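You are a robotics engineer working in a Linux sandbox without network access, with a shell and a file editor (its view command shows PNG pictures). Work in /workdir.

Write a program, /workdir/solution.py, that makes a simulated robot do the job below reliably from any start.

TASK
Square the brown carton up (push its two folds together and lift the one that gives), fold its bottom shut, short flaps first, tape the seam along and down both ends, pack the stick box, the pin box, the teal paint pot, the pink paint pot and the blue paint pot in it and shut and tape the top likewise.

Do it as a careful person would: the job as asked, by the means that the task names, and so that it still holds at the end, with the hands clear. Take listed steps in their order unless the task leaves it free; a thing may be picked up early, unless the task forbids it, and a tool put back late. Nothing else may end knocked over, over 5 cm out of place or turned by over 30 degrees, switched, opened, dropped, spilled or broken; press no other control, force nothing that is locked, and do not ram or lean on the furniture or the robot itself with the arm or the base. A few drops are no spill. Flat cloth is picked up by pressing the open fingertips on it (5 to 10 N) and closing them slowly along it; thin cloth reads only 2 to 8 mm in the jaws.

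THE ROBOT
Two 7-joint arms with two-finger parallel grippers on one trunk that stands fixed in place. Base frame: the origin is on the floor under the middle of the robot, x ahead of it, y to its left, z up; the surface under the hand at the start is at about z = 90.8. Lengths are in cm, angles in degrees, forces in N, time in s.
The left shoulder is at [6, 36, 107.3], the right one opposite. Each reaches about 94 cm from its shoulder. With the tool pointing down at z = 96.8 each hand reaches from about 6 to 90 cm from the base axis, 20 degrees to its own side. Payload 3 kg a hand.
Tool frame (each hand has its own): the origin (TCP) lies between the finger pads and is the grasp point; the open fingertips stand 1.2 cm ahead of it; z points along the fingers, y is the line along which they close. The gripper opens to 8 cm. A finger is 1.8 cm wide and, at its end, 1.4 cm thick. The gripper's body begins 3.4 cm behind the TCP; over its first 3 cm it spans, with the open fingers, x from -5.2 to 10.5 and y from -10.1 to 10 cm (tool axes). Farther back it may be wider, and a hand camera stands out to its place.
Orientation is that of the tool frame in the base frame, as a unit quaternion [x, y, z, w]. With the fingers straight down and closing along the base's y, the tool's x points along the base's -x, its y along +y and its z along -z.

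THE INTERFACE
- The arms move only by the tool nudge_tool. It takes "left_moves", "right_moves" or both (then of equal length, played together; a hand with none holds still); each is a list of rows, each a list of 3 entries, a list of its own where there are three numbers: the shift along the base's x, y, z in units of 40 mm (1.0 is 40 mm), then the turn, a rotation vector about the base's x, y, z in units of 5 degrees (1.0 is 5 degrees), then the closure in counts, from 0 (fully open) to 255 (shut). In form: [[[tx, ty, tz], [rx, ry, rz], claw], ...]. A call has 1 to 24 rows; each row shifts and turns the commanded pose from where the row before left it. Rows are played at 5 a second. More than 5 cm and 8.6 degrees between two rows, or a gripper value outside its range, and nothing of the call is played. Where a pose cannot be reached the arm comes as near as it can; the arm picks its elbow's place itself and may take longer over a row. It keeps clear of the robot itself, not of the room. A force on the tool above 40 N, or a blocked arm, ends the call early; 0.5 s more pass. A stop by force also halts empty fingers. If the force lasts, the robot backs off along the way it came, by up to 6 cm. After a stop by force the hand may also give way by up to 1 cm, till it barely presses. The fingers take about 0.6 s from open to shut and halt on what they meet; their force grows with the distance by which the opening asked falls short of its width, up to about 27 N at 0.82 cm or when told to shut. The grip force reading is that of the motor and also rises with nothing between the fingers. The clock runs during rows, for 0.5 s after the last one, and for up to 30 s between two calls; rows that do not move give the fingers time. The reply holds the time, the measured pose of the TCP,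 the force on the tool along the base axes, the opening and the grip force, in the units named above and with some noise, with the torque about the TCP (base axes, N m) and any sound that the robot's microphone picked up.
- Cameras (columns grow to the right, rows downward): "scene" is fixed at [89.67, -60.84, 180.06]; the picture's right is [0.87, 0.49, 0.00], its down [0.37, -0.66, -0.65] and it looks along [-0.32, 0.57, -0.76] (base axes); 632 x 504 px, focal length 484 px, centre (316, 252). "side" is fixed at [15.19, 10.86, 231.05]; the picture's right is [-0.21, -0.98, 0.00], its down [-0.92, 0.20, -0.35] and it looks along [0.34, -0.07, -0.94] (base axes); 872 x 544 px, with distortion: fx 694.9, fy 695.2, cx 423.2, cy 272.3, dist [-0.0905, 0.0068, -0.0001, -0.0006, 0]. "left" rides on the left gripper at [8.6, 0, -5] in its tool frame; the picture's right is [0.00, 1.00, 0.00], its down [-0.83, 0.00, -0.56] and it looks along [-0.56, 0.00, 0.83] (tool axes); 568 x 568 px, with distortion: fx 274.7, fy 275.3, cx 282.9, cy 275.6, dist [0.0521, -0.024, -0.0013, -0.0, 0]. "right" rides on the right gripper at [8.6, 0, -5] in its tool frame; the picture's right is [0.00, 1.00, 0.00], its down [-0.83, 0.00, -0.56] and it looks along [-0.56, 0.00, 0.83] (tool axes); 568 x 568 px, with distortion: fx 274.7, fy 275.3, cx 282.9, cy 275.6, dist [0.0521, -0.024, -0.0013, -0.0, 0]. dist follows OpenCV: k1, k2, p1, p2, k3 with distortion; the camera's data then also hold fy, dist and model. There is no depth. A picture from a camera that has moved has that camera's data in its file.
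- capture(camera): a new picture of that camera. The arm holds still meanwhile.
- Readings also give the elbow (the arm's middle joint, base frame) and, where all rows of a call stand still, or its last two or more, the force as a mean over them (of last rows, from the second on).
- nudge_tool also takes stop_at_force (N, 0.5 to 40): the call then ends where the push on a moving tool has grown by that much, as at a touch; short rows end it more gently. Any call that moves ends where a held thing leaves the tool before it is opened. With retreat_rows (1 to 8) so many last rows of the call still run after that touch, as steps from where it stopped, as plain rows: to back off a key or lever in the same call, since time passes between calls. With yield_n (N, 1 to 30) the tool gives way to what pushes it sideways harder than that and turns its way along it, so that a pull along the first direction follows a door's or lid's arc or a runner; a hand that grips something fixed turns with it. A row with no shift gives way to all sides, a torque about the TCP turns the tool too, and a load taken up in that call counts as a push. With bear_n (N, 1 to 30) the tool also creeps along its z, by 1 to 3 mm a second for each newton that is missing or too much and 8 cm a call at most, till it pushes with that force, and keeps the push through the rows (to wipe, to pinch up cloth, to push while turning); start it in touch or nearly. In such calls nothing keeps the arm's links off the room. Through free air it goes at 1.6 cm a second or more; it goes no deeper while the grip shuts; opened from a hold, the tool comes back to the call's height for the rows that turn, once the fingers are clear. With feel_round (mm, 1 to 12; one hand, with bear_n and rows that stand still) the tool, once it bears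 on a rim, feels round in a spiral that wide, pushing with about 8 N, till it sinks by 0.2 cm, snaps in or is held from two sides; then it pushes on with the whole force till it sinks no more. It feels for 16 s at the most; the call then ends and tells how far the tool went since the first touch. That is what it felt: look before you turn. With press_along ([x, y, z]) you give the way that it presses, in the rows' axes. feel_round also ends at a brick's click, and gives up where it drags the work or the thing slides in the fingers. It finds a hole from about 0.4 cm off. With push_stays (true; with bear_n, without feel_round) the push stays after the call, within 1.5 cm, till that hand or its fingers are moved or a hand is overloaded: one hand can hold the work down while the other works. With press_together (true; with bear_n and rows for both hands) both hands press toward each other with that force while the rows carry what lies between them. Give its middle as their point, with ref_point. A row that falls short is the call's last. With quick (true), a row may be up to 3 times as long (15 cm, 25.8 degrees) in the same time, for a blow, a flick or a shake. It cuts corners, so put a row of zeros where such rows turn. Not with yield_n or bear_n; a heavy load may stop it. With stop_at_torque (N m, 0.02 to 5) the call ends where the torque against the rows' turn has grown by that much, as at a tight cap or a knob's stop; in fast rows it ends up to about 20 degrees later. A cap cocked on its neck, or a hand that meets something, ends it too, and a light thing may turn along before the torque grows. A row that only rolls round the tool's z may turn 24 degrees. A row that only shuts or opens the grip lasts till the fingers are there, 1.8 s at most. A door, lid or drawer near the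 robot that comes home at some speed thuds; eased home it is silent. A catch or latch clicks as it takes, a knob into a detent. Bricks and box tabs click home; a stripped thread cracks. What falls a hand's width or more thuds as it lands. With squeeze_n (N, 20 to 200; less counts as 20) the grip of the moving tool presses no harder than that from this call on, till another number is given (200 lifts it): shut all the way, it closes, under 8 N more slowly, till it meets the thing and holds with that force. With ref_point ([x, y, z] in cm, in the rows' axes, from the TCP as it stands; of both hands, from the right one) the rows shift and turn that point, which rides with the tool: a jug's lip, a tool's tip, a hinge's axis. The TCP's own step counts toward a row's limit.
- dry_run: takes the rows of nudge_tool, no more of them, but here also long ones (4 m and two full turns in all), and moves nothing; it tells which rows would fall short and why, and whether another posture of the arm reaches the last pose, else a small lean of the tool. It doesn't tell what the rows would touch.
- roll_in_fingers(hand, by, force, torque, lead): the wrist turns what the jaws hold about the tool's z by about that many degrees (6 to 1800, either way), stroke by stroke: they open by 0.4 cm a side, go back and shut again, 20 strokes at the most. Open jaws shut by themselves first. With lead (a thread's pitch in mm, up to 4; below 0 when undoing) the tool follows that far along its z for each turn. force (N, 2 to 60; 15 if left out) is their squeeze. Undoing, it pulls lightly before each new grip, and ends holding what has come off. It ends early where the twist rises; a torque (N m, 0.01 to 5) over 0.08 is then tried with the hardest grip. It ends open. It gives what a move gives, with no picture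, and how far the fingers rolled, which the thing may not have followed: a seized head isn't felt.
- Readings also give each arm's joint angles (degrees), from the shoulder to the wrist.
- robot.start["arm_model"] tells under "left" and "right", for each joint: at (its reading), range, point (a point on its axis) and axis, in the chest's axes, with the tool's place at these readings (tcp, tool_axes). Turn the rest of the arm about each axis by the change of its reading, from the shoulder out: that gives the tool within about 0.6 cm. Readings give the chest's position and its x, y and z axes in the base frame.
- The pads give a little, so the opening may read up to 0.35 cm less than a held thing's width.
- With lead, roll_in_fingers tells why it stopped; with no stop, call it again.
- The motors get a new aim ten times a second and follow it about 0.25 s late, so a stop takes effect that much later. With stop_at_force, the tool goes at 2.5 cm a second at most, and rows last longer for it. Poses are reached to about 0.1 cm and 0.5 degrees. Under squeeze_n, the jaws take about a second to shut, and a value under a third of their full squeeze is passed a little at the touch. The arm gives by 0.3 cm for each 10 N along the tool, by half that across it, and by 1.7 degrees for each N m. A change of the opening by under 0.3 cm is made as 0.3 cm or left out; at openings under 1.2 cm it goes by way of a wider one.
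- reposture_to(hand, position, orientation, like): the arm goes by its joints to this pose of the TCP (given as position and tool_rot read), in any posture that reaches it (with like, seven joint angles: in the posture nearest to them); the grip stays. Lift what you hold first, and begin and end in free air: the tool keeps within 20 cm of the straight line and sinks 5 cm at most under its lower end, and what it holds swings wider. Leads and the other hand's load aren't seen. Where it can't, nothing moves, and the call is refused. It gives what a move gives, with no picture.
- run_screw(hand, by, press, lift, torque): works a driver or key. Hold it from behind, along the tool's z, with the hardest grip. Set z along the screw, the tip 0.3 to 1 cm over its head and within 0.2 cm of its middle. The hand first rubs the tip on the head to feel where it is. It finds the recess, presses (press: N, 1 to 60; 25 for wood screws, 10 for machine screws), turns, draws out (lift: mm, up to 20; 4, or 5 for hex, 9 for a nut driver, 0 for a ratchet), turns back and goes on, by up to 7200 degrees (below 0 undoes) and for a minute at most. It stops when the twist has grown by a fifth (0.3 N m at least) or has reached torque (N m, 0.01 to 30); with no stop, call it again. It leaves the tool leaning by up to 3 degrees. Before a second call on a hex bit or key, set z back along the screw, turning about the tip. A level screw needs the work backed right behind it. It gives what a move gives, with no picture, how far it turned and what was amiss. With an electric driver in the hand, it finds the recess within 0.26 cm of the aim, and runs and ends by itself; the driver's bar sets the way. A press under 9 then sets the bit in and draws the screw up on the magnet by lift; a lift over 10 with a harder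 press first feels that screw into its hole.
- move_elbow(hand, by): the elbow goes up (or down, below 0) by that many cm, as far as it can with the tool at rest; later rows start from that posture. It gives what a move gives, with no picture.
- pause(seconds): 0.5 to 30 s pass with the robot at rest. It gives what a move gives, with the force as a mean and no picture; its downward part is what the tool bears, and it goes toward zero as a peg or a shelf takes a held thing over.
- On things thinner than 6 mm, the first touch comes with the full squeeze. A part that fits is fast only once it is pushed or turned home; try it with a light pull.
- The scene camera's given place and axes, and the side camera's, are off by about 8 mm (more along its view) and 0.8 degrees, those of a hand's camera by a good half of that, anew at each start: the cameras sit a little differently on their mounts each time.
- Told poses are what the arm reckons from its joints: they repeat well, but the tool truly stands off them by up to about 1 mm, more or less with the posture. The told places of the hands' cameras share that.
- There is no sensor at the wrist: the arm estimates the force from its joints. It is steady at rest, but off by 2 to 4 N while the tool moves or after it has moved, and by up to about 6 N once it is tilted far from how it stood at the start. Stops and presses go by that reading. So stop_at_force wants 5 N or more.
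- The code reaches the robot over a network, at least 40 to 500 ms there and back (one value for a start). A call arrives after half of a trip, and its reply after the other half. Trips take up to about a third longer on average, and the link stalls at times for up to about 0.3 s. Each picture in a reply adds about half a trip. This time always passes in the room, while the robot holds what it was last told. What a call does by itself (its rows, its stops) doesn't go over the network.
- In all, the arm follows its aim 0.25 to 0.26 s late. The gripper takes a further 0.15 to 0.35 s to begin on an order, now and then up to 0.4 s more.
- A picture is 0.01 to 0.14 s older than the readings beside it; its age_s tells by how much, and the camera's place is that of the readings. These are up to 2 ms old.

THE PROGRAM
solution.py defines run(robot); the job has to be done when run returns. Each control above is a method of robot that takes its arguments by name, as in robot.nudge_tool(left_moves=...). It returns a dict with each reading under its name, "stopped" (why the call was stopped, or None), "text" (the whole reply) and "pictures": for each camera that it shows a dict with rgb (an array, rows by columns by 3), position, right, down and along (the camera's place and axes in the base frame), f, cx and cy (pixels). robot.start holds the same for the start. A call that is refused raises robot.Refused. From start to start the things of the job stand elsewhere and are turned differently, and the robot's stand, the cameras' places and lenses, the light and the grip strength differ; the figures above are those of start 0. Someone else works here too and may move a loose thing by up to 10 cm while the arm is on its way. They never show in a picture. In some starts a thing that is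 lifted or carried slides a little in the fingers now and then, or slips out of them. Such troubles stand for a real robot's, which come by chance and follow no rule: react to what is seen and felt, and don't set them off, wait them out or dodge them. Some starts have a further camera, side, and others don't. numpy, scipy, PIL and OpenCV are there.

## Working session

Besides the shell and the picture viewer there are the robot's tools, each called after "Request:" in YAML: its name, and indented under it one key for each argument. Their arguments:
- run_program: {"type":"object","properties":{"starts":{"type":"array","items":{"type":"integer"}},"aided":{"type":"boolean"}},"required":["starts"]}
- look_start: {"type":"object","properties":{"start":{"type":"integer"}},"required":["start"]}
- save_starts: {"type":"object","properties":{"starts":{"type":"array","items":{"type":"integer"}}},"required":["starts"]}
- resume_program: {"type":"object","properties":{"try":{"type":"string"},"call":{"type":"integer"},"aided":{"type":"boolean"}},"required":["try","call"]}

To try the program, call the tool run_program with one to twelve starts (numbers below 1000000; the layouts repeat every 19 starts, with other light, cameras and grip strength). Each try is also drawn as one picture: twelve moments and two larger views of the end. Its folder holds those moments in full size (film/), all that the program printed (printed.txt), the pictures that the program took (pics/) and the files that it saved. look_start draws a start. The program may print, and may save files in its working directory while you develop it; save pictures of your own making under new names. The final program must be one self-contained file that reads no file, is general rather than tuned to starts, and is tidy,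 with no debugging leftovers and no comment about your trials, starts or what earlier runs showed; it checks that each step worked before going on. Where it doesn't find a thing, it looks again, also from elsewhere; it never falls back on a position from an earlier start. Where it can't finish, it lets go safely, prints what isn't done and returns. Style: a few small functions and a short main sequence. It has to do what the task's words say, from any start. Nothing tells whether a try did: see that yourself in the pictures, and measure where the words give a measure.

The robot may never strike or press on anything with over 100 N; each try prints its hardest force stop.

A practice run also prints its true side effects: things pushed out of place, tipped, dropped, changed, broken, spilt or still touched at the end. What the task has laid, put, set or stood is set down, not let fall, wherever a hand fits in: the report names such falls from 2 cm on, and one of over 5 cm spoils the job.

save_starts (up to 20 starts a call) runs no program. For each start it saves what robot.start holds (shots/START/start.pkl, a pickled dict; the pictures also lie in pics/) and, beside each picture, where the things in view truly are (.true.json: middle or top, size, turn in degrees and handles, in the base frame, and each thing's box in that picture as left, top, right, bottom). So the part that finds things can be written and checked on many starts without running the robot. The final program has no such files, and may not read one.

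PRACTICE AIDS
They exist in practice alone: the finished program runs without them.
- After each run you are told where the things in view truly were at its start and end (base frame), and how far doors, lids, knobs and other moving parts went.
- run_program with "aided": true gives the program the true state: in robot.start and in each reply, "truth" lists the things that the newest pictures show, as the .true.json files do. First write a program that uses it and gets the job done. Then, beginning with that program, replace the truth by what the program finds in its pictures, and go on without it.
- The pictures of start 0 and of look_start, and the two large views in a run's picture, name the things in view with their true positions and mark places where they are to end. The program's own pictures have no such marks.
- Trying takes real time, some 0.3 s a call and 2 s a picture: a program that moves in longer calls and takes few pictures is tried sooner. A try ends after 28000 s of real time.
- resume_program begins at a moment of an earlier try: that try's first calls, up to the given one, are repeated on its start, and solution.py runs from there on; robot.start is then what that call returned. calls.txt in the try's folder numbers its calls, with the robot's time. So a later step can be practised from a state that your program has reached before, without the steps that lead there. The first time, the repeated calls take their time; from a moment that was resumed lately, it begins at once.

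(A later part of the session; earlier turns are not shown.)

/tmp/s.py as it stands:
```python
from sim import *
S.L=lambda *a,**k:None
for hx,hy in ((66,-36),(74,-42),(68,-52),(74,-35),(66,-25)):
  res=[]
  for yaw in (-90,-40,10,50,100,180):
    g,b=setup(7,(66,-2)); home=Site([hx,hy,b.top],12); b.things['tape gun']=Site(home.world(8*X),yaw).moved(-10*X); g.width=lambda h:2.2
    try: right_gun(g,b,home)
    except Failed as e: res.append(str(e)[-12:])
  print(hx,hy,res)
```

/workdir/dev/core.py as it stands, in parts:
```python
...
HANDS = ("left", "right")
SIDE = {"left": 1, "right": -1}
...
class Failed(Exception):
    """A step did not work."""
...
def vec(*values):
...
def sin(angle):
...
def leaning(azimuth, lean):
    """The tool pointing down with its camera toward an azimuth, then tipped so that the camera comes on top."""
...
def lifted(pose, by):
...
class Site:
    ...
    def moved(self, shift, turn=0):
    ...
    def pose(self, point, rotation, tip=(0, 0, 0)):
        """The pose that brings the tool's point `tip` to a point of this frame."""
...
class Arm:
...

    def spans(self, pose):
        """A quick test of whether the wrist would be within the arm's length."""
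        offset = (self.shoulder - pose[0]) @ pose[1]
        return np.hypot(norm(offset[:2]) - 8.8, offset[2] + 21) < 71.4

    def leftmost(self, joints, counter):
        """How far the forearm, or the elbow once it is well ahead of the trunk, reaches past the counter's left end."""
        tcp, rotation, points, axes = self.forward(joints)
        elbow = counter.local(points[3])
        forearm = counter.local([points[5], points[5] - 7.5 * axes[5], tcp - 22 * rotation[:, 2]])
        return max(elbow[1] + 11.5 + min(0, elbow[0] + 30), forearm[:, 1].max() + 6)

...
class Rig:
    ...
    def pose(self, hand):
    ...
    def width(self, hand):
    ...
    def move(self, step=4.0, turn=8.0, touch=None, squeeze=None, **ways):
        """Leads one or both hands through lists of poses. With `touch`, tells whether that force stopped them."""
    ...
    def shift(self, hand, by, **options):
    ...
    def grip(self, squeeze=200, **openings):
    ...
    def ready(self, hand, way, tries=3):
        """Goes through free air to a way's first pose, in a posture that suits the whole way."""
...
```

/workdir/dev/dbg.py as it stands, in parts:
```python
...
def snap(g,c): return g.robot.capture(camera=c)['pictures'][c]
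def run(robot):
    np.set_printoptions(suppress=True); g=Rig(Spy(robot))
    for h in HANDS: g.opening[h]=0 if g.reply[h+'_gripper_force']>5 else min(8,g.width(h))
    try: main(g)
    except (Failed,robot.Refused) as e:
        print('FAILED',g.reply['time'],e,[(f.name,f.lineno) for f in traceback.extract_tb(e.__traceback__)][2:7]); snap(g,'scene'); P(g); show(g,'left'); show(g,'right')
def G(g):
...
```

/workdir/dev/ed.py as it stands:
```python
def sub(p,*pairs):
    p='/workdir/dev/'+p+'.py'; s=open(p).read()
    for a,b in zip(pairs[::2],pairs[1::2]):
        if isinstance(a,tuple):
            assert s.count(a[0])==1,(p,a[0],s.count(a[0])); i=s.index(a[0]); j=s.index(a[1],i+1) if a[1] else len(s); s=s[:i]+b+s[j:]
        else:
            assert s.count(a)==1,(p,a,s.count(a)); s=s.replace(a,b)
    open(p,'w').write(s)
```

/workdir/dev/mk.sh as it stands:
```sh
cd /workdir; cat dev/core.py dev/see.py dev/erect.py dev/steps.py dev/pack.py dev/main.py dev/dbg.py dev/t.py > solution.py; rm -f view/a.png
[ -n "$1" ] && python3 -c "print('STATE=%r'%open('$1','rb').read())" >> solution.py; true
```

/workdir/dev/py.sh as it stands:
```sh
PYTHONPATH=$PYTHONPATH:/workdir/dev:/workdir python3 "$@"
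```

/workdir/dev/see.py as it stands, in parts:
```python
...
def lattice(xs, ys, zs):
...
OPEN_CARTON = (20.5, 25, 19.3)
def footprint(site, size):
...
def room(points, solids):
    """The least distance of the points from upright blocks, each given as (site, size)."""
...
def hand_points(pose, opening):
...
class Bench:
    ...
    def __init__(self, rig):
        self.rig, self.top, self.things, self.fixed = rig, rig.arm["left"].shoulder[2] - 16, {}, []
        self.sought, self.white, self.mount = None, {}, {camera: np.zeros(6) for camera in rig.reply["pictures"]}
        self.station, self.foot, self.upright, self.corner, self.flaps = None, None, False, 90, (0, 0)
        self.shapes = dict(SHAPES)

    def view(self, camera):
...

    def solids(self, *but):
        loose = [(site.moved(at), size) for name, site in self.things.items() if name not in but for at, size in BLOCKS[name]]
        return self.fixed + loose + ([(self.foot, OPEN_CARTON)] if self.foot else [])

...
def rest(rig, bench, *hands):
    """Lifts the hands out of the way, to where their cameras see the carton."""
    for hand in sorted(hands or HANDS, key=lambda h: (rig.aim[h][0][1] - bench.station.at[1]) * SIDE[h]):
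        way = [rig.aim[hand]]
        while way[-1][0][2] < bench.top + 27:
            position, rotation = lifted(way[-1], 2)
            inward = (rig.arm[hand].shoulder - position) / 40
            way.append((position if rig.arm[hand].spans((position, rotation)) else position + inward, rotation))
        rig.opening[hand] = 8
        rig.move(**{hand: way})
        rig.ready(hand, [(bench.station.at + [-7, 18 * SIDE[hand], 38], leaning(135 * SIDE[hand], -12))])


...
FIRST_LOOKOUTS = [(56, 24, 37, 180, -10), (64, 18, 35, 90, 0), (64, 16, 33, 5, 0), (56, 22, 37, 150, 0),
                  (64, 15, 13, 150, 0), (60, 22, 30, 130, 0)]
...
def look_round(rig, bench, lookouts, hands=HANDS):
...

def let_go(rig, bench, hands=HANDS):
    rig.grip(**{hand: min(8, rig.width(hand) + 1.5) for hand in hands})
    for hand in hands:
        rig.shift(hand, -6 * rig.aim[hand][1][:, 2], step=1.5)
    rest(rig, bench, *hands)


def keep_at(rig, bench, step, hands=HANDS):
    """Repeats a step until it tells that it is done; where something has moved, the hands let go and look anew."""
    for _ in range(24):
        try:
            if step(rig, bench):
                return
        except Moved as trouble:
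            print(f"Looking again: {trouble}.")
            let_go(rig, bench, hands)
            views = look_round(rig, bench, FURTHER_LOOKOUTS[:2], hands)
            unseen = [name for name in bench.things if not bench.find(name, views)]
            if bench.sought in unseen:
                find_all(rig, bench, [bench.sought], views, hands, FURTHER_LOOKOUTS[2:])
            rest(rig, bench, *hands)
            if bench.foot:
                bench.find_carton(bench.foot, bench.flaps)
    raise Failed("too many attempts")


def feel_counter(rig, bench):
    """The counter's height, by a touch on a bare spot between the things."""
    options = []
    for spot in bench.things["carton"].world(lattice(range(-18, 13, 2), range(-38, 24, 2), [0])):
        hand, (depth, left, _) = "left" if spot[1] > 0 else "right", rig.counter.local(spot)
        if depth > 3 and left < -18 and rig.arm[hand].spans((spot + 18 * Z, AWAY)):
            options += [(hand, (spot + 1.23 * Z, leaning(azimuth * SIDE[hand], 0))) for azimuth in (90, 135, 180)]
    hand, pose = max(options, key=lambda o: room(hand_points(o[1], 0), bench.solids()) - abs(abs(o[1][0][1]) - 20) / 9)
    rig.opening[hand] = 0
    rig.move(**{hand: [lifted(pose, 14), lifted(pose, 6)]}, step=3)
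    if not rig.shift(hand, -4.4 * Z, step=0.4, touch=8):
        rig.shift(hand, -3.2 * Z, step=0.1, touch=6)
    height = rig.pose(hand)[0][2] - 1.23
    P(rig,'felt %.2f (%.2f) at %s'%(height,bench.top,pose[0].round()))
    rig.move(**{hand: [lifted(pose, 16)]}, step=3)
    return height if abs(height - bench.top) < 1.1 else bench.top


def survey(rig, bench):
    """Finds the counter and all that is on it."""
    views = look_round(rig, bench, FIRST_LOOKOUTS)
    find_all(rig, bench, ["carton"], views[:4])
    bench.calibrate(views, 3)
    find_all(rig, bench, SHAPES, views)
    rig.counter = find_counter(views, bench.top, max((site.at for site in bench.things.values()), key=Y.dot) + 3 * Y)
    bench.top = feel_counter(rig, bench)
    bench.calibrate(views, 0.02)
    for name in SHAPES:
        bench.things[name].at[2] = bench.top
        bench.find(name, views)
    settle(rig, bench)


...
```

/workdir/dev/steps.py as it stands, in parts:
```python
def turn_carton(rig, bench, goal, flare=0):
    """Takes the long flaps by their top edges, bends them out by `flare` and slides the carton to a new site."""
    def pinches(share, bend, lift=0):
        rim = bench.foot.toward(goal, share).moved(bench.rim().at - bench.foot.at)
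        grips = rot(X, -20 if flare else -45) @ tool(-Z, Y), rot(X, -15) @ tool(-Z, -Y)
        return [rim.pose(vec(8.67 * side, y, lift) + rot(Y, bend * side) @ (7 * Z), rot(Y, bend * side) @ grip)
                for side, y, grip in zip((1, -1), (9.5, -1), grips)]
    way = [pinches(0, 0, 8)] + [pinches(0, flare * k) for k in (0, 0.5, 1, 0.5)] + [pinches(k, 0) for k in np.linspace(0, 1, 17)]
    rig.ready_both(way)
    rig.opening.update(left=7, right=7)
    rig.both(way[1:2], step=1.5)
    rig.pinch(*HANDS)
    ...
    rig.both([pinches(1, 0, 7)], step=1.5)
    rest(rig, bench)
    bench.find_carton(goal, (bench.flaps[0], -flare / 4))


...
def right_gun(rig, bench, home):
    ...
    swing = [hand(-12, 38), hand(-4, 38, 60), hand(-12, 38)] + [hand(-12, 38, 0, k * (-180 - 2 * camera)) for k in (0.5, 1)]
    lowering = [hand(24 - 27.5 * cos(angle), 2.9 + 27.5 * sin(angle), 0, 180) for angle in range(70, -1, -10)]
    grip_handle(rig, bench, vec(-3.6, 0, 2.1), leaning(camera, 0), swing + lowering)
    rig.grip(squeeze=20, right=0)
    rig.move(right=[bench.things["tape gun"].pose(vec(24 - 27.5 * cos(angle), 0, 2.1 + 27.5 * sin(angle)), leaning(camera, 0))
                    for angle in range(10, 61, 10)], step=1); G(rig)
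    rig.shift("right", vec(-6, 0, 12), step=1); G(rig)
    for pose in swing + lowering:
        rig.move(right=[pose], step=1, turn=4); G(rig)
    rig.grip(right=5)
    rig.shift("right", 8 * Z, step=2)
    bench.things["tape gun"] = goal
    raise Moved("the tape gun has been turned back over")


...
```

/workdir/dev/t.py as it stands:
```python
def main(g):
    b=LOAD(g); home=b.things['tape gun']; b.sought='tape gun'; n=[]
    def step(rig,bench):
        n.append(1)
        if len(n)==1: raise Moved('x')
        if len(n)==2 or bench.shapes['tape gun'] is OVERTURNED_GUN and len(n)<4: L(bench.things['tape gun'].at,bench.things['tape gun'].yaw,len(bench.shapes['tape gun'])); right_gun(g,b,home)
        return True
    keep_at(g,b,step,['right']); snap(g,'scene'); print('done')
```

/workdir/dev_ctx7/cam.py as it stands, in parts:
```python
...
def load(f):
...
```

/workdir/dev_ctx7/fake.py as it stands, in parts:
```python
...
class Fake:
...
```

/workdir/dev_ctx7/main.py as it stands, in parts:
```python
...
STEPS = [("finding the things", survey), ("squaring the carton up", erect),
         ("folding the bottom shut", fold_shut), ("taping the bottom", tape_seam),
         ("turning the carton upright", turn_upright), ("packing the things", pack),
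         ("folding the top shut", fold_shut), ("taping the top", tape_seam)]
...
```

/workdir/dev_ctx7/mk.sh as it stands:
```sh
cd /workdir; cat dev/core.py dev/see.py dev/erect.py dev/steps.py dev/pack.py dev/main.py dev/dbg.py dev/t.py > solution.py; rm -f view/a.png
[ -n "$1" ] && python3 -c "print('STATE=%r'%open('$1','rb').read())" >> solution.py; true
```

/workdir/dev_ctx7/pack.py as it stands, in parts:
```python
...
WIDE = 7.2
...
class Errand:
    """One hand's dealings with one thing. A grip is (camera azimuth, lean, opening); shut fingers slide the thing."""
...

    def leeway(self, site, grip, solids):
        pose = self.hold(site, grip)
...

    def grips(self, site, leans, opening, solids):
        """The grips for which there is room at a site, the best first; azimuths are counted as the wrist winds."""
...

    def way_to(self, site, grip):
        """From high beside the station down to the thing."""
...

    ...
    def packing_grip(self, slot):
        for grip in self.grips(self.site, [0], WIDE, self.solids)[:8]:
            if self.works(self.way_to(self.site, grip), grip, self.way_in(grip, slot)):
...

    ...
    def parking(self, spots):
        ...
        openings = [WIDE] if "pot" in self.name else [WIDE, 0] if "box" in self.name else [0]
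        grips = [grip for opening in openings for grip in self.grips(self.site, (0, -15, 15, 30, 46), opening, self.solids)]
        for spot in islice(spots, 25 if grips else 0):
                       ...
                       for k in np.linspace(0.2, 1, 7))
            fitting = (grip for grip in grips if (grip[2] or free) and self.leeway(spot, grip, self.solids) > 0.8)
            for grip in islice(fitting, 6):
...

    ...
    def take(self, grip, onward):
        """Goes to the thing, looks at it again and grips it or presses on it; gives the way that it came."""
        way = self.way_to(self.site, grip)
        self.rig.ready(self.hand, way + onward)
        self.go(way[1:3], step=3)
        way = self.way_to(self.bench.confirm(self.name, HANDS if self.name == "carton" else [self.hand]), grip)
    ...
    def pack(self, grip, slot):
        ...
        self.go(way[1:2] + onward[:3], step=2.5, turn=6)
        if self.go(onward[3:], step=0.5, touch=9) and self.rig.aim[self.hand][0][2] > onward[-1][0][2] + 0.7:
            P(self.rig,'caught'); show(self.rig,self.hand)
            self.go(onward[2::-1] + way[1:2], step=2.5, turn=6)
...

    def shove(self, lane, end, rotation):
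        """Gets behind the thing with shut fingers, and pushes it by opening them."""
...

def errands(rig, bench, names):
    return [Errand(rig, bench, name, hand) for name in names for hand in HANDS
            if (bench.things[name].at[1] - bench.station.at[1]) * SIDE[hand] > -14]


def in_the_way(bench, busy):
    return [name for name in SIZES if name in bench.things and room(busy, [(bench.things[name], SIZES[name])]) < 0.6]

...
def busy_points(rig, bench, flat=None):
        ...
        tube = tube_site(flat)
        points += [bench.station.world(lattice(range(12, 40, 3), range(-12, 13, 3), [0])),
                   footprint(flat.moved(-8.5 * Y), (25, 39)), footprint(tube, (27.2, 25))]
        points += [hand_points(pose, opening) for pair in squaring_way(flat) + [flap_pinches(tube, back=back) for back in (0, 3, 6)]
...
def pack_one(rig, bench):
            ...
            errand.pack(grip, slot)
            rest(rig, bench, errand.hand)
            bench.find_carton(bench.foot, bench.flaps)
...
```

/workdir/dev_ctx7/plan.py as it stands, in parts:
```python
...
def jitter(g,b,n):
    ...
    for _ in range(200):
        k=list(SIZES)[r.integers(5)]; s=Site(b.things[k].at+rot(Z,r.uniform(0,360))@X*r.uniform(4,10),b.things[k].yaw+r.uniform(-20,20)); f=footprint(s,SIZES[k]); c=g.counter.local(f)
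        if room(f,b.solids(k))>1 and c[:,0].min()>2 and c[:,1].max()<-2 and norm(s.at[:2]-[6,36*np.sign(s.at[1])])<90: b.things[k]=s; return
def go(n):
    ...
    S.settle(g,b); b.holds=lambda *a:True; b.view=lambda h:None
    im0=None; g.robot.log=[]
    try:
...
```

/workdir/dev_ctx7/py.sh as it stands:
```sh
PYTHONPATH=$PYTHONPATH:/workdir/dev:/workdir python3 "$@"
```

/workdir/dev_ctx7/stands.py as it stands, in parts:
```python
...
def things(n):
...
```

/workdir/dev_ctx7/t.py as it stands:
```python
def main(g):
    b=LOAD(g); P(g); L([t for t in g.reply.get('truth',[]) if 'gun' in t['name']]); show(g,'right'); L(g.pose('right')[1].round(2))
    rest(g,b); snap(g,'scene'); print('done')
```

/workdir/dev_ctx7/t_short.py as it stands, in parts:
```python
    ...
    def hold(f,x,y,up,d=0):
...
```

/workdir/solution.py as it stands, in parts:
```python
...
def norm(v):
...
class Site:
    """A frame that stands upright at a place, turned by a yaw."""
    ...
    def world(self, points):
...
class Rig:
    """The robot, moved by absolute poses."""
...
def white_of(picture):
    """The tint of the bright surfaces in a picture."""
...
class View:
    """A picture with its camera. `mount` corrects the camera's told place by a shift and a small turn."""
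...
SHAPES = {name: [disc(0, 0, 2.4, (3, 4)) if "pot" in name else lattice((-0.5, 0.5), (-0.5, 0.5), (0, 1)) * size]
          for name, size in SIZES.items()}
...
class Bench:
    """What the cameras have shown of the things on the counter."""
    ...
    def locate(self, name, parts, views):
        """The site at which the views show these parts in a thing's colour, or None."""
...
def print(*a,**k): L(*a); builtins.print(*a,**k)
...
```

```bash
cd /workdir; cat > /tmp/e.py <<'E'
from ed import sub
sub('steps',('    rig.move(right=[bench.things["tape gun"].pose(vec(24','    for pose in swing + lowering'),'''    rig.shift("right", 16 * Z, step=1); G(rig)
    rig.shift("right", 16 * Z, step=1); G(rig)
''')
E
sh dev/py.sh /tmp/e.py; sh dev/mk.sh runs/067_start102/fold_shut1.pkl; sh dev/py.sh /tmp/s.py
```

```text
66 -36 ['out of reach', 'ed back over', 'ed back over', 'ed back over', 'out of reach', '. -34.  95.]']
74 -42 ['out of reach', 'ed back over', 'ed back over', 'ed back over', '. -40.  95.]', '. -40.  95.]']
68 -52 ['out of reach', 'ed back over', 'ed back over', 'ed back over', 'out of reach', '. -50.  95.]']
74 -35 ['out of reach', 'ed back over', 'ed back over', 'ed back over', '. -33.  95.]', '. -33.  95.]']
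66 -25 ['out of reach', 'ed back over', 'ed back over', 'ed back over', 'out of reach', '. -23.  95.]']
```

Request:
resume_program:
  try: "067_start102"
  call: 430
  aided: true

```text
start 102: the program ran to its end; ended at 1169 s after 49 calls; force stops 0; side effects: kit carton back top is still touched; picture: runs/070_start102/film.png
truly, at the start (base frame, cm): brown carton middle [68.6, 9.0, 90.3], turned -87.0 degrees; stick box middle [93.0, 38.4, 91.5], turned -19.0 degrees; brown carton inside top [64.2, 8.8, 99.0], turned -87.0 degrees; pin box middle [69.4, 39.2, 91.9], turned -92.0 degrees; teal paint pot middle [71.1, 25.9, 92.1], turned -82.0 degrees; pink paint pot middle [63.4, 24.7, 92.1], turned 90.0 degrees; blue paint pot middle [55.9, -31.0, 92.1], turned -29.0 degrees; brown carton back bottom flap middle [60.0, -8.4, 91.3], turned to 0.0 degrees (shut 90.0, open 0.0); brown carton right bottom flap middle [60.6, -11.9, 90.6], turned to -0.0 degrees (shut 90.0, open 0.0); brown carton back wall middle [69.4, -8.0, 91.3], turned to 178.0 degrees (shut 90.0, open 0.0); brown carton right wall middle [69.6, -11.5, 90.6], turned to 2.0 degrees (shut 90.0, open 0.0); brown carton left bottom flap middle [59.5, 12.1, 91.0], turned to 0.0 degrees (shut 90.0, open 0.0); brown carton front bottom flap middle [59.3, 8.5, 90.3], turned to 0.0 degrees (shut 90.0, open 0.0); brown carton left wall middle [68.5, 12.5, 91.0], turned to 2.0 degrees (shut 90.0, open 0.0); brown carton back top flap middle [78.8, -7.6, 91.3], turned to 0.0 degrees (shut 90.0, open 0.0); brown carton right top flap middle [78.5, -11.1, 90.6], turned to -0.0 degrees (shut 90.0, open 0.0)
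truly, at the end (base frame, cm): brown carton middle [64.8, -10.9, 95.4], turned 169.0 degrees; brown carton back top flap middle [66.7, 2.0, 100.4], turned to 90.3 degrees (shut 90.0, open 0.0); brown carton back wall middle [67.5, 6.2, 95.4], turned to 91.8 degrees (shut 90.0, open 0.0); brown carton right top flap middle [58.4, -0.8, 100.1], turned to 90.0 degrees (shut 90.0, open 0.0); brown carton left top flap middle [73.9, -3.9, 100.1], turned to 90.0 degrees (shut 90.0, open 0.0); brown carton front top flap middle [65.6, -6.7, 100.5], turned to 89.9 degrees (shut 90.0, open 0.0); brown carton right wall middle [54.2, -0.1, 95.4], turned to 88.2 degrees (shut 90.0, open 0.0); brown carton left wall middle [78.1, -4.6, 95.4], turned to 88.2 degrees (shut 90.0, open 0.0); wide side unit top drawer middle [69.9, 20.4, 74.1], slid to 0.0 (shut 0.0, open 40.0); carton leaflet middle [103.4, 2.0, 103.4], turned -87.0 degrees; blue tape gun middle [71.2, -36.6, 93.0], turned -15.0 degrees
truly, parts that move: brown carton back bottom flap turns from 90 (shut) to 0 (open) degrees: 0 at the start, 0 to 0 on the way, 0 at the end; brown carton right bottom flap turns from 90 (shut) to 0 (open) degrees: -0 at the start, -0 to -0 on the way, -0 at the end; brown carton back wall turns from 90 (shut) to 0 (open) degrees: 178 at the start, 91.8 to 178 on the way, 91.8 at the end; brown carton right wall turns from 90 (shut) to 0 (open) degrees: 2 at the start, 2 to 88.2 on the way, 88.2 at the end; brown carton left bottom flap turns from 90 (shut) to 0 (open) degrees: 0 at the start, 0 to 0 on the way, 0 at the end; brown carton front bottom flap turns from 90 (shut) to 0 (open) degrees: 0 at the start, 0 to 90 on the way, 90 at the end; brown carton left wall turns from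 90 (shut) to 0 (open) degrees: 2 at the start, 2 to 88.2 on the way, 88.2 at the end; brown carton back top flap turns from 90 (shut) to 0 (open) degrees: 0 at the start, 0 to 90.3 on the way, 90.3 at the end
Looking again: x.
Looking again: the tape gun has been turned back over.
done
```

```bash
cd /workdir; cut -c1-150 runs/070*/log.txt | sed 's/gun \[[^]]*\] tool//'
```

```text
Looking again: x.
  see tape gun [ 61.4 -45.3  55.5] 0.74 err [ 0.02 -0.06]
  see standing [66.2 -2.3 79.5 91.3 86.6 84.5] 0.86 true [66.5 -2.4] 259.0 88.2
[ 61.42426315 -45.26457262  90.14253561] 55.47824079227766 1
  see tape gun [ 61.  -45.3  56.5] 0.68 err [-0.2  -0.13]
       [-10.8  -1.7   7.7] [66.3, -40.3, 100.5] 146 [ 1.  -1.6 -1. ]
       [-3.6 -1.8 13.5] [62.4, -46.3, 110.8] 108 [ 0.3  0.2 -4.3]
       [-3.5 -1.7 13.5] [50.3, -34.8, 114.8] 108 [ 1.6  0.1 -4.1]
       [10.4 -1.8 10.9] [58.8, -36.1, 113.7] 109 [-0.4  1.1 -3.7]
       [ 4.4 -1.7 14.7] [42.5, -33.9, 113.5] 78 [ 2.8  0.9 -3.2]
       [ 3.6 -1.7 14.9] [48.3, -36.6, 113.3] 81 [ 0.5  0.  -2.7]
       [ 3.4 -1.7 15. ] [50.7, -31.6, 113.3] 81 [ 2.   0.9 -2.9]
       [ 4.5 -0.4 14.7] [78.2, -37.0, 104.8] 76 [-1.   1.8  7.2]
       [ 7.9 -0.4 13.3] [77.2, -36.8, 103.9] 62 [ 2.3 -0.6  2. ]
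       [10.1 -0.4 11.6] [75.4, -36.6, 102.9] 51 [2.  1.1 3.8]
       [12.1 -0.1  9.5] [74.0, -36.5, 101.5] 40 [2.6 1.  2. ]
       [13.9 -0.   7.2] [72.9, -36.4, 99.6] 30 [0.7 1.  3.7]
       [14.9  0.   4.9] [72.0, -36.4, 97.6] 20 [0.5 1.2 1.7]
       [15.6  0.2  2.4] [71.4, -36.4, 95.5] 10 [0.8 1.3 1.8]
       [15.8  0.3 -0.2] [71.2, -36.5, 93.2] 1 [0.1 1.  0.7]
Looking again: the tape gun has been turned back over.
  see tape gun [ 61.7 -35.9 -15.4] 0.99 err [ 0.03 -0.16]
  see standing [66.2 -2.3 79.7 91.3 86.2 84.6] 0.86 true [66.5 -2.4] 259.0 88.2
done
```

```bash
cd /workdir; sh dev/py.sh dev/stands.py 19 | awk '$4>3||$4<-3' | cut -c1-220; python3 dev/mont.py view/a.png 3 0.65 shots/27/pics/*{scene,left,right}.png shots/54/pics/*{scene,left,right}.png
```

```text
27 8 turn 45 inside 41,55 (was 68,10) err 0.1 [7, 67, 122] [48, 8, 125] [-0.001, 1.0, 0.0, 0.001] [1.0, -0.0001, 0.0]
54 16 turn -45 inside 38,-45 (was 59,-5) err 0.1 [49, -1, 119] [32, -45, 116] [-0.001, 1.0, 0.0, -0.001] [1.0, 0.0002, 0.0]
65 8 turn 45 inside 41,55 (was 68,10) err 0.1 [31, 46, 123] [56, 7, 116] [0.0, 1.0, 0.0, -0.001] [1.0, -0.0001, 0.0]
84 8 turn -45 inside 55,-41 (was 68,10) err 0.1 [48, -8, 122] [48, -50, 121] [0.0, 1.0, 0.0, 0.0] [1.0, 0.0, 0.0]
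```

View /workdir/view/a.png

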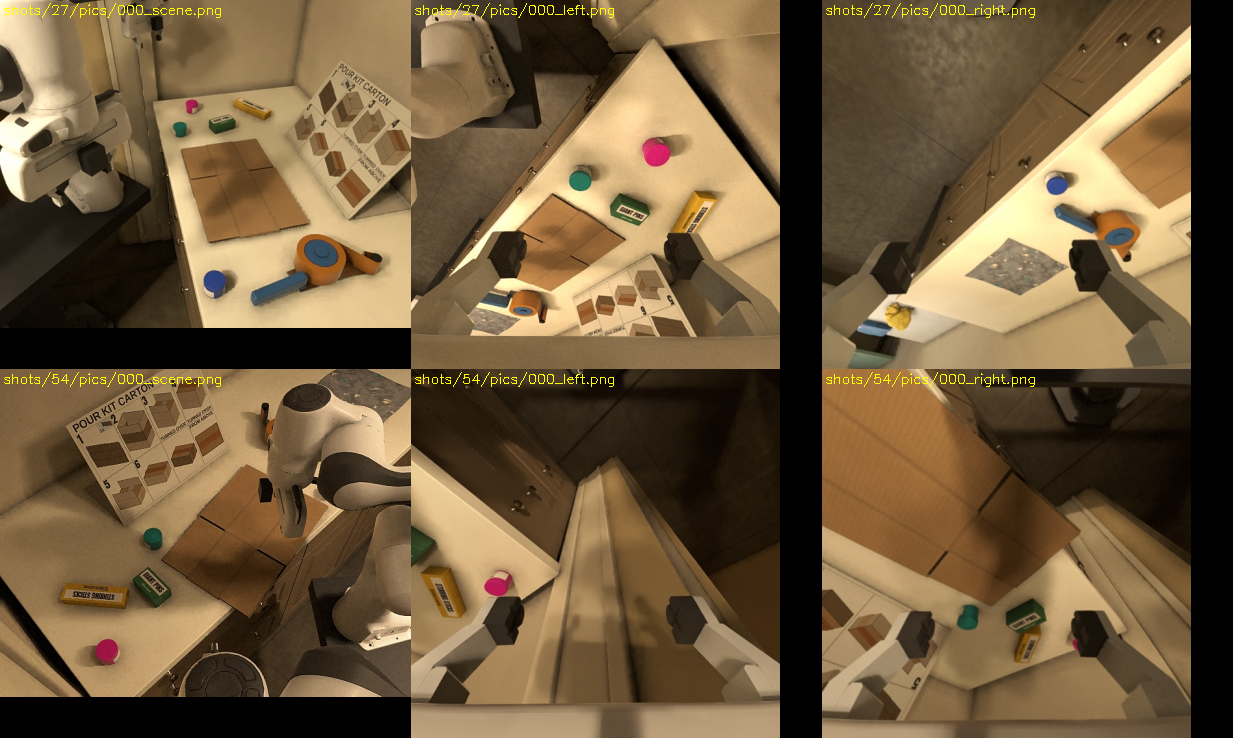

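```bash
cd /workdir; cat > /tmp/s3.py <<'E'
from vis import *
import solution as S, glob
from fake import Fake
from stands import things
sh=[0]
S.V=lambda b,n,best:sh.append(best[1])
def go(n):
    g=Rig(Fake(n=n)); b=Bench(g); st=pickle.load(open(f'/workdir/shots/{n}/start.pkl','rb'))
    views=[View(c,p,white_of(p),b.mount[c]) for c,p in st['pictures'].items()]
    t=things(n)['brown carton']; true=Site(t['centre'],t['yaw']+90).world(-8.5*Y); o=[]
    for v in views:
        s=b.locate('carton',SHAPES['carton'],[v])
        if s: o.append('%s %.0f/%.2f'%(v.camera[:2],norm(s.world(-8.5*Y)-true),sh[-1]))
    m=vec(*st['left_position'])+st['right_position']
    return n,round(true[1]),round(np.degrees(np.arctan2(m[1],m[0]))),o
from multiprocessing import Pool
with Pool(2) as p: R=p.map(go,sorted(int(d.split('/')[-1]) for d in glob.glob('/workdir/shots/*')))
builtins.print('bearing',sorted(r[2] for r in R)); builtins.print('y',sorted(r[1] for r in R))
for r in R:
    if abs(r[1])>25 or not r[3] or any(int(o[3:].split('/')[0])>5 for o in r[3]): builtins.print(*r[:3],*r[3])
E
sh dev/py.sh /tmp/s3.py
```

```text
multiprocessing.pool.RemoteTraceback: 
"""
Traceback (most recent call last):
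  File "/tmp/s3.py", line 10, in go
    t=things(n)['brown carton']; true=Site(t['centre'],t['yaw']+90).world(-8.5*Y); o=[]
      ~~~~~~~~~^^^^^^^^^^^^^^^^
KeyError: 'brown carton'
"""

The above exception was the direct cause of the following exception:

Traceback (most recent call last):
  File "/tmp/s3.py", line 17, in <module>
    with Pool(2) as p: R=p.map(go,sorted(int(d.split('/')[-1]) for d in glob.glob('/workdir/shots/*')))
                         ~~~~~^^^^^^^^^^^^^^^^^^^^^^^^^^^^^^^^^^^^^^^^^^^^^^^^^^^^^^^^^^^^^^^^^^^^^^^^^
KeyError: 'brown carton'
```

```bash
cd /workdir; sed -i "s/t=things(n)\['brown carton'\]; true=Site(t\['centre'\],t\['yaw'\]+90).world(-8.5\*Y)/t=things(n)['brown carton inside']; true=Site(t['top'],t['yaw']+90).world([4.4,-8.5,-8.7])/" /tmp/s3.py; sh dev/py.sh /tmp/s3.py 2>&1 | tail -40
```

```text
14 -6 9 sc 2/0.81 ri 1/0.72 le 8/0.72 si 2/0.59
15 1 18 sc 1/0.89 ri 0/0.92 le 56/0.39 si 9/0.36
16 -13 6 sc 1/0.65 ri 2/0.36 le 7/0.42 si 1/0.78
17 2 17 sc 1/0.75 ri 36/0.53 le 1/0.67 si 1/0.73
27 53 54 sc 2/0.56 ri 9/0.61 le 1/1.00 si 2/0.99
30 -3 12 sc 1/0.84 ri 40/0.62 le 2/0.78 si 2/0.74
35 -13 2 sc 2/0.72 ri 1/0.64 le 10/0.72 si 57/0.41
38 -7 10 sc 1/1.00 ri 36/0.57 le 3/0.63 si 1/0.90
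39 11 25 sc 15/0.39 ri 7/0.41 le 1/0.94 si 7/0.48
40 -15 -1 sc 1/0.58 ri 1/0.56 le 8/0.57 si 6/0.41
42 -8 8 sc 1/0.84 ri 1/0.55 le 8/0.66 si 1/0.81
43 1 15 sc 2/0.75 ri 1/0.73 le 0/0.99 si 10/0.49
44 2 16 sc 10/0.47 ri 15/0.29 le 13/0.61 si 10/0.43
47 9 17 sc 1/0.86 ri 37/0.73 le 4/0.50 si 1/0.81
48 0 15 sc 1/0.76 ri 33/0.49 le 1/0.84 si 1/0.75
52 -6 12 sc 2/0.72 ri 0/0.62 le 10/0.61 si 0/0.81
53 1 16 sc 8/0.58 ri 0/0.93 le 6/0.78 si 0/0.95
54 -55 -30 sc 2/0.72 ri 39/0.31 le 86/0.41 si 1/0.72
55 2 16 sc 1/0.93 ri 39/0.57 le 1/0.86 si 0/0.58
57 -7 5 sc 2/0.99 ri 41/0.55 le 11/0.69 si 1/0.94
59 -15 3 sc 13/0.48 ri 1/0.60 le 14/0.38 si 1/0.71
60 -18 3 sc 1/0.65 ri 37/0.48 le 1/0.97 si 1/0.91
61 -8 8 sc 1/0.95 ri 0/0.61 le 6/0.53 si 0/0.85
62 1 21 sc 1/0.96 ri 11/0.30 le 9/0.31 si 1/0.82
63 2 9 sc 3/0.87 ri 1/0.91 le 7/0.59 si 1/0.69
65 53 31 sc 2/0.79 ri 24/0.38 le 1/0.98 si 2/0.73
66 9 24 sc 1/0.76 ri 35/0.58 si 1/0.78
68 -3 11 sc 3/1.00 ri 1/0.58 le 7/0.81 si 1/0.72
69 -3 16 sc 13/0.40 ri 11/0.36 le 8/0.68 si 1/0.92
71 -6 13 sc 6/0.46 ri 1/0.90 si 1/0.94
73 -13 2 sc 1/0.98 ri 1/0.96 le 18/0.33 si 1/0.52
74 2 16 sc 1/0.99 ri 37/0.59 le 8/0.59 si 1/0.81
76 -7 7 sc 3/1.00 ri 1/0.67 le 1/0.90 si 15/0.36
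78 -15 -3 sc 0/0.95 ri 2/0.41 le 10/0.53 si 7/0.47
79 -18 -3 sc 1/0.91 ri 1/0.63 le 60/0.42 si 1/0.96
81 1 12 sc 3/0.98 ri 1/0.59 le 15/0.43 si 1/0.67
84 -51 -31 sc 1/1.00 ri 1/0.48 le 8/0.50 si 11/0.45
85 9 20 sc 1/0.83 ri 39/0.56 si 1/0.91
87 -3 15 sc 3/0.93 ri 0/0.81 le 1/0.94 si 8/0.38
89 -2 11 sc 2/0.77 ri 43/0.75 le 2/1.00 si 2/0.92
```

```bash
cd /workdir; cat > /tmp/e.py <<'E'
from ed import sub
sub('steps',('    rig.shift("right", 16 * Z, step=1); G(rig)\n    rig.shift','    rig.grip(right=5)\n    rig.shift("right", 8 * Z, step=2)\n    bench'),'''    rig.shift("right", 23 * Z, step=1)
    rig.move(right=swing + lowering, step=1, turn=4)
''','range(70, -1, -10)','range(80, -1, -10)')
sub('see','''    views = look_round(rig, bench, FIRST_LOOKOUTS)
''','''    overviews = [View(camera, picture, white_of(picture), np.zeros(6)) for camera, picture in rig.reply["pictures"].items()]
    sites = [bench.locate("carton", SHAPES["carton"], [view]) for view in overviews if view.camera not in HANDS]
    if min((abs(site.world(-8.5 * Y)[1]) for site in sites if site), default=0) > 38:
        raise Failed("the carton lies too far to one side for both hands")
    views = look_round(rig, bench, FIRST_LOOKOUTS)
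''',
('def let_go(','def keep_at('),'''def let_go(rig, hands=HANDS):
    rig.grip(**{hand: min(8, rig.width(hand) + 1.5) for hand in hands})
    for hand in hands:
        rig.shift(hand, -6 * rig.aim[hand][1][:, 2], step=1.5)


''',"            let_go(rig, bench, hands)\n","            let_go(rig, hands)\n            rest(rig, bench, *hands)\n",
"self.station, self.foot, self.upright, self.corner, self.flaps = None, None, False, 90, (0, 0)\n        self.shapes = dict(SHAPES)\n","self.station, self.foot, self.upright, self.corner, self.flaps = None, None, False, 90, (0, 0)\n",
"self.rig, self.top, self.things, self.fixed = rig, rig.arm[\"left\"].shoulder[2] - 16, {}, []","self.rig, self.top, self.things, self.shapes, self.fixed = rig, rig.arm[\"left\"].shoulder[2] - 16, {}, dict(SHAPES), []",
"    hand, pose = max(options,","    if not options:\n        return bench.top\n    hand, pose = max(options,")
sub('main',('def run(robot):',None),'''def give_up(rig, bench):
    """Lowers what the hands hold till it rests on something, and lets go."""
    holding = [hand for hand in HANDS if not rig.opening[hand] and rig.width(hand) > 0.15]
    with suppress(Failed, rig.robot.Refused):
        if holding:
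            drop = min(rig.aim[hand][0][2] for hand in holding) - bench.top - 2
            rig.move(**{hand: [lifted(rig.aim[hand], -drop)] for hand in holding}, step=0.5, touch=8)
    with suppress(Failed, rig.robot.Refused):
        let_go(rig)


def run(robot):
    rig = Rig(robot)
    bench = Bench(rig)
    for index, (_, step) in enumerate(STEPS):
        try:
            step(rig, bench)
        except (Failed, robot.Refused) as trouble:
            print(f"Stopped: {trouble}. Not done: " + ", ".join(what for what, _ in STEPS[index:]) + ".")
            give_up(rig, bench)
            return
    print("The carton is packed and taped.")
''')
sub('core',('    def spans(self, pose):','    def leftmost('),'''    def wrist(self, pose):
        """About where the wrist would be."""
        back = (self.shoulder - pose[0]) @ pose[1] * [1, 1, 0]
        return pose[0] + pose[1] @ (8.8 * back / norm(back) - 21 * Z)

    def spans(self, pose):
        """A quick test of whether a pose is within the arm's length."""
        return norm(self.wrist(pose) - self.shoulder) < 71.4

''')
sub('pack',('    def leeway(','    def grips('),'''    def leeway(self, site, grip):
        """The room round the hand; there is none out of reach, or where a lean takes the wrist down beside the carton."""
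        pose, arm, foot = self.hold(site, grip), self.rig.arm[self.hand], self.bench.foot
        cramped = foot and grip[1] and room([arm.wrist(pose)], [(foot, vec(*OPEN_CARTON) + 20 * Z)]) < 14
        return room(hand_points(pose, grip[2]), self.solids) if arm.spans(lifted(pose, 7)) and not cramped else 0

''',
('    def grips(','    def way_to('),'''    def grips(self, leans, opening):
        """The grips for which there is room, the best first; azimuths are counted as the wrist winds."""
        round_, side = "pot" in self.name or not opening, SIDE[self.hand]
        turns = (side * (np.arange(0, 360, 15) if round_ else self.site.yaw + vec(0, 180)) + 40) % 360 - 40
        grips = [(side * turn, lean, opening) for turn, lean in product(turns[turns < 235], leans) if round_ or abs(lean) < 20]
        rated = {grip: self.leeway(self.site, grip) for grip in grips}
        return sorted((grip for grip in grips if rated[grip] > 0.6),
                      key=lambda grip: abs(grip[1]) / 20 + abs(sin(grip[0])) / 2 - min(rated[grip], 2.5))

''',"self.grips(self.site, [0], WIDE, self.solids)","self.grips([0], WIDE)",
"self.grips(self.site, (0, -15, 15, 30, 46), opening, self.solids)","self.grips((0, -15, 15, 30, 46), opening)",
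"self.leeway(spot, grip, self.solids)","self.leeway(spot, grip)",
'''        way = self.way_to(self.site, grip)
        self.rig.ready(self.hand, way + onward)
''','''        way, other = self.way_to(self.site, grip), HANDS[self.hand == "left"]
        if min(self.bench.outward(pose[0], self.hand) for pose in way) < 8:
            self.rig.ready(other, [(self.bench.station.at + [-14, 25 * SIDE[other], 42], leaning(135 * SIDE[other], -12))])
        self.rig.ready(self.hand, way + onward)
''',
('def errands(','def in_the_way('),'''def errands(rig, bench, names):
    """For each thing the hand on its side, and then the other one if it lies near the middle."""
    return [Errand(rig, bench, name, hand) for low, high in ((0, np.inf), (-10, 0)) for name in names for hand in HANDS
            if low < bench.outward(bench.things[name].at, hand) <= high]


''',
"bench.station.world(lattice(range(12, 40, 3), range(-12, 13, 3), [0])),\n                   footprint","footprint",
"        points += [footprint(flat.moved","        points += [footprint(bench.station.moved(x * X), size) for x, size in ((15, (6, 24)), (29, (20, 42)))]\n        points += [footprint(flat.moved",
"rest(rig, bench, errand.hand)","rest(rig, bench)",
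'''        if self.go(onward[3:], step=0.5, touch=9) and self.rig.aim[self.hand][0][2] > onward[-1][0][2] + 0.7:
''','''        if not self.lower(onward[3:]):
''',
'''    def shove(self''','''    def lower(self, way):
        """Lowers the thing into the carton, and tells whether it got down. If it slips out there, it is gripped anew."""
        try:
            self.go(way, step=0.5, touch=9)
        except Moved:
            self.rig.grip(**{self.hand: 8})
            self.go([lifted(way[0], -3), lifted(way[0], way[-1][0][2] - way[0][0][2] - 0.4)], step=0.5, touch=9)
            self.rig.grip(squeeze=20, **{self.hand: 0})
            self.go(way[-1:], step=0.5, touch=9)
        return self.rig.aim[self.hand][0][2] < way[-1][0][2] + 0.7

    def shove(self''')
sub('see',"key=lambda h: (rig.aim[h][0][1] - bench.station.at[1]) * SIDE[h])","key=lambda h: bench.outward(rig.aim[h][0], h))",
"    def solids(self, *but):",'''    def outward(self, point, hand):
        """How far a point lies from the station to a hand's own side."""
        return (point[1] - self.station.at[1]) * SIDE[hand]

    def solids(self, *but):''')
E
sh dev/py.sh /tmp/e.py; cp dev/t_all.py dev/t.py; sh dev/mk.sh; time sh dev/py.sh dev/plan.py
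```

```text
0 || blue/r(0,0) FAILED the blue paint pot isn't in the fingers [('pack_one', 1327), ('pack', 1210), ('take', 1185)] sway -5 0s
1 *pin /l(107,0)>-6,3 FAILED the pin box isn't in the fingers [('make_room', 1306), ('park_one', 1272), ('park', 1195)] sway -18 0s
2 *blue/r(-135,0)>0,-7 FAILED the blue paint pot isn't in the fingers [('make_room', 1306), ('park_one', 1272), ('park', 1195)] sway -9 0s
3 *pink/l(0,0)>14,5 FAILED the pink paint pot isn't in the fingers [('make_room', 1306), ('park_one', 1272), ('park', 1195)] sway -9 0s
4 *pink/l(195,0)>-6,0 FAILED the pink paint pot isn't in the fingers [('make_room', 1306), ('park_one', 1272), ('park', 1195)] sway -3 0s
5 || blue/r(0,0) FAILED the blue paint pot isn't in the fingers [('pack_one', 1327), ('pack', 1210), ('take', 1185)] sway -7 0s
7 *teal/l(0,0)>5,4 FAILED the teal paint pot isn't in the fingers [('make_room', 1306), ('park_one', 1272), ('park', 1195)] sway -7 0s
6 *pink/l(0,46)>-26,16 FAILED the pink paint pot isn't in the fingers [('make_room', 1306), ('park_one', 1272), ('park', 1195)] sway -4 0s
8 *pin /l(18,0)>2,0 FAILED the pin box isn't in the fingers [('make_room', 1306), ('park_one', 1272), ('park', 1195)] sway -8 0s
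9 *teal/l(165,0)>-3,5 FAILED the teal paint pot isn't in the fingers [('make_room', 1306), ('park_one', 1272), ('park', 1195)] sway -16 0s
10 *pink/l(0,0)>0,7 FAILED the pink paint pot isn't in the fingers [('make_room', 1306), ('park_one', 1272), ('park', 1195)] sway -14 0s
11 *teal/l(150,0)>0,2 FAILED the teal paint pot isn't in the fingers [('make_room', 1306), ('park_one', 1272), ('park', 1195)] sway -7 0s
13 || blue/r(0,0) FAILED the blue paint pot isn't in the fingers [('pack_one', 1327), ('pack', 1210), ('take', 1185)] sway -6 0s
12 *teal/r(-180,0)>3,-25 FAILED the teal paint pot isn't in the fingers [('make_room', 1306), ('park_one', 1272), ('park', 1195)] sway -13 0s
14 *stic/l(-13,0)>2,2 FAILED the stick box isn't in the fingers [('make_room', 1306), ('park_one', 1272), ('park', 1195)] sway -13 0s
15 *teal/l(0,0)>3,0 FAILED the teal paint pot isn't in the fingers [('make_room', 1306), ('park_one', 1272), ('park', 1195)] sway -11 0s
16 *teal/l(195,-15)>-1,8 FAILED the teal paint pot isn't in the fingers [('make_room', 1306), ('park_one', 1272), ('park', 1195)] sway -7 0s
17 *pin /l(107,0)>5,5 FAILED the pin box isn't in the fingers [('make_room', 1306), ('park_one', 1272), ('park', 1195)] sway -6 0s
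44 *pink/l(195,-15)>-5,12 FAILED the pink paint pot isn't in the fingers [('make_room', 1306), ('park_one', 1272), ('park', 1195)] sway -17 0s
18 *blue/r(0,0)>0,7 FAILED the blue paint pot isn't in the fingers [('make_room', 1306), ('park_one', 1272), ('park', 1195)] sway -8 0s
50 *teal/r(-180,0)>3,-25 FAILED the teal paint pot isn't in the fingers [('make_room', 1306), ('park_one', 1272), ('park', 1195)] sway -16 0s
64 *teal/l(0,0)>8,4 FAILED the teal paint pot isn't in the fingers [('make_room', 1306), ('park_one', 1272), ('park', 1195)] sway -10 0s
real	0m2.664s
user	0m4.911s
sys	0m0.140s
```

```bash
cd /workdir; sed -i 's/    im0=None; g.robot.log=\[\]/    im0=None; g.robot.log=[]; g.width=lambda h:4.7/' dev/plan.py; time sh dev/py.sh dev/plan.py
```

```text
0 || blue/r(0,0) pink/l(0,0) *teal/l(0,15)>-2,0 teal/l(0,0) *pin /l(135,30,s)>0,-8 pin /l(131,0) *stic/l(0,30,s)>-12,0 stic/l(91,0) sway -1 2s
2 *blue/r(-135,0)>0,-7 *teal/l(0,15)>-4,6 *teal/l(0,0)>0,4 *pink/l(165,0)>-2,4 FAILED can't get at the stick box [('make_room', 1306), ('park_one', 1273)] sway -2 1s
1 *pin /l(107,0)>-6,3 || blue/r(0,0) teal/l(0,0) pink/l(0,0) pin /l(110,0) *stic/l(0,30,s)>-9,0 stic/l(148,0) sway -6 3s
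3 *pink/l(0,0)>14,5 *pink/l(0,0)>-4,0 *stic/l(0,30,s)>-7,4 *stic/l(30,0,s)>0,4 FAILED can't get at the pin box [('make_room', 1306), ('park_one', 1273)] sway -2 2s
4 *pink/l(195,0)>-6,0 || blue/r(0,0) pink/l(0,0) pin /l(149,0) *teal/l(0,46)>-20,-4 teal/l(0,0) *stic/l(100,-15)>-1,1 stic/l(101,0) sway -2 2s
5 || blue/r(0,0) teal/l(0,0) pin /l(116,0) *pink/l(135,30)>0,-7 pink/l(0,0) *stic/l(181,-15)>-5,0 stic/l(1,0) sway -3 1s
7 *teal/l(0,0)>5,4 *pink/l(105,0)>-4,4 || blue/r(0,0) teal/l(0,0) pink/l(0,0) pin /l(88,0) *stic/l(0,46,s)>-16,0 stic/l(-19,0) sway -2 1s
6 *pink/l(0,46)>-26,16 *teal/l(30,46)>-9,20 || blue/r(0,0) pink/l(90,0) *teal/l(45,30)>0,-4 teal/l(45,0) *pin /l(225,0,s)>0,-7 pin /l(-11,0) *stic/l(165,-15,s)>-4,-1 stic/l(0,0) sway -3 2s
8 *pin /l(18,0)>2,0 || blue/r(0,0) teal/l(0,0) pink/l(225,0) pin /l(197,0) *stic/l(0,15,s)>-7,-2 stic/l(125,0) sway -5 1s
9 *teal/l(165,0)>-3,5 || blue/r(-90,0) teal/l(0,0) pin /l(43,0) *pink/l(90,46)>1,-10 pink/l(0,0) *stic/l(0,46,s)>-11,0 stic/l(24,0) sway -7 1s
10 *pink/l(0,0)>0,7 || blue/r(0,0) teal/l(225,0) pink/l(0,0) pin /l(124,0) stic/l(30,0) sway -5 1s
11 *teal/l(150,0)>0,2 *pin /l(107,0)>0,3 || blue/r(0,0) teal/l(0,0) pink/l(225,0) pin /l(110,0) *stic/l(0,30,s)>-11,0 stic/l(36,0) sway -4 1s
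12 *teal/r(-180,0)>3,-25 *cart/r(0,0,s)>-3,0 || blue/r(0,0) teal/r(-210,0) *pink/l(180,-15)>-2,0 pink/l(180,0) *pin /l(45,46,s)>0,-8 pin /l(57,0) stic/l(133,0) sway -6 1s
14 *stic/l(-13,0)>2,2 *cart/r(0,0,s)>-3,3 || blue/r(0,0) teal/l(0,0) pink/l(0,0) pin /l(107,0) stic/l(-10,0) sway -7 1s
15 *teal/l(0,0)>3,0 || blue/r(-150,0) teal/l(0,0) pink/l(210,0) pin /l(161,0) *stic/l(180,-15,s)>-3,0 stic/l(85,0) sway -6 1s
16 *teal/l(195,-15)>-1,8 *pin /l(175,0)>-5,8 || blue/r(0,0) teal/l(15,0) pink/l(225,0) pin /l(180,0) stic/l(36,0) sway -3 1s
13 || blue/r(0,0) pink/l(0,0) *teal/l(150,15)>0,-6 teal/l(0,0) *pin /l(10,15)>-3,-4 pin /l(186,0) stic/l(135,0) sway -1 5s
17 *pin /l(107,0)>5,5 || blue/r(-90,0) teal/l(0,0) pink/l(150,0) pin /l(112,0) stic/l(10,0) sway -3 1s
18 *blue/r(0,0)>0,7 *pin /l(62,0)>1,3 || blue/r(0,0) teal/l(150,0) pink/l(0,0) pin /l(64,0) *stic/l(0,46,s)>-16,0 stic/l(73,0) sway -2 2s
44 *pink/l(195,-15)>-5,12 || blue/r(0,0) pink/l(-30,0) *teal/l(120,-15)>-4,-2 teal/l(180,0) *pin /l(225,0,s)>0,-6 pin /l(-11,0) stic/l(1,0) sway -3 1s
64 *teal/l(0,0)>8,4 *pink/l(105,0)>-3,5 || blue/r(0,0) teal/l(0,0) pink/l(0,0) pin /l(88,0) *stic/l(0,30,s)>-11,0 stic/l(-19,0) sway -7 1s
50 *teal/r(-180,0)>3,-25 *pink/l(-15,46)>-14,12 *cart/r(0,15,s)>-3,0 || blue/r(0,0) teal/r(-210,0) pink/l(0,0) *pin /l(45,46,s)>0,-10 pin /l(56,0) *stic/l(45,15,s)>-4,-5 stic/l(128,0) sway -3 2s
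real	0m19.593s
user	0m37.831s
sys	0m0.064s
```

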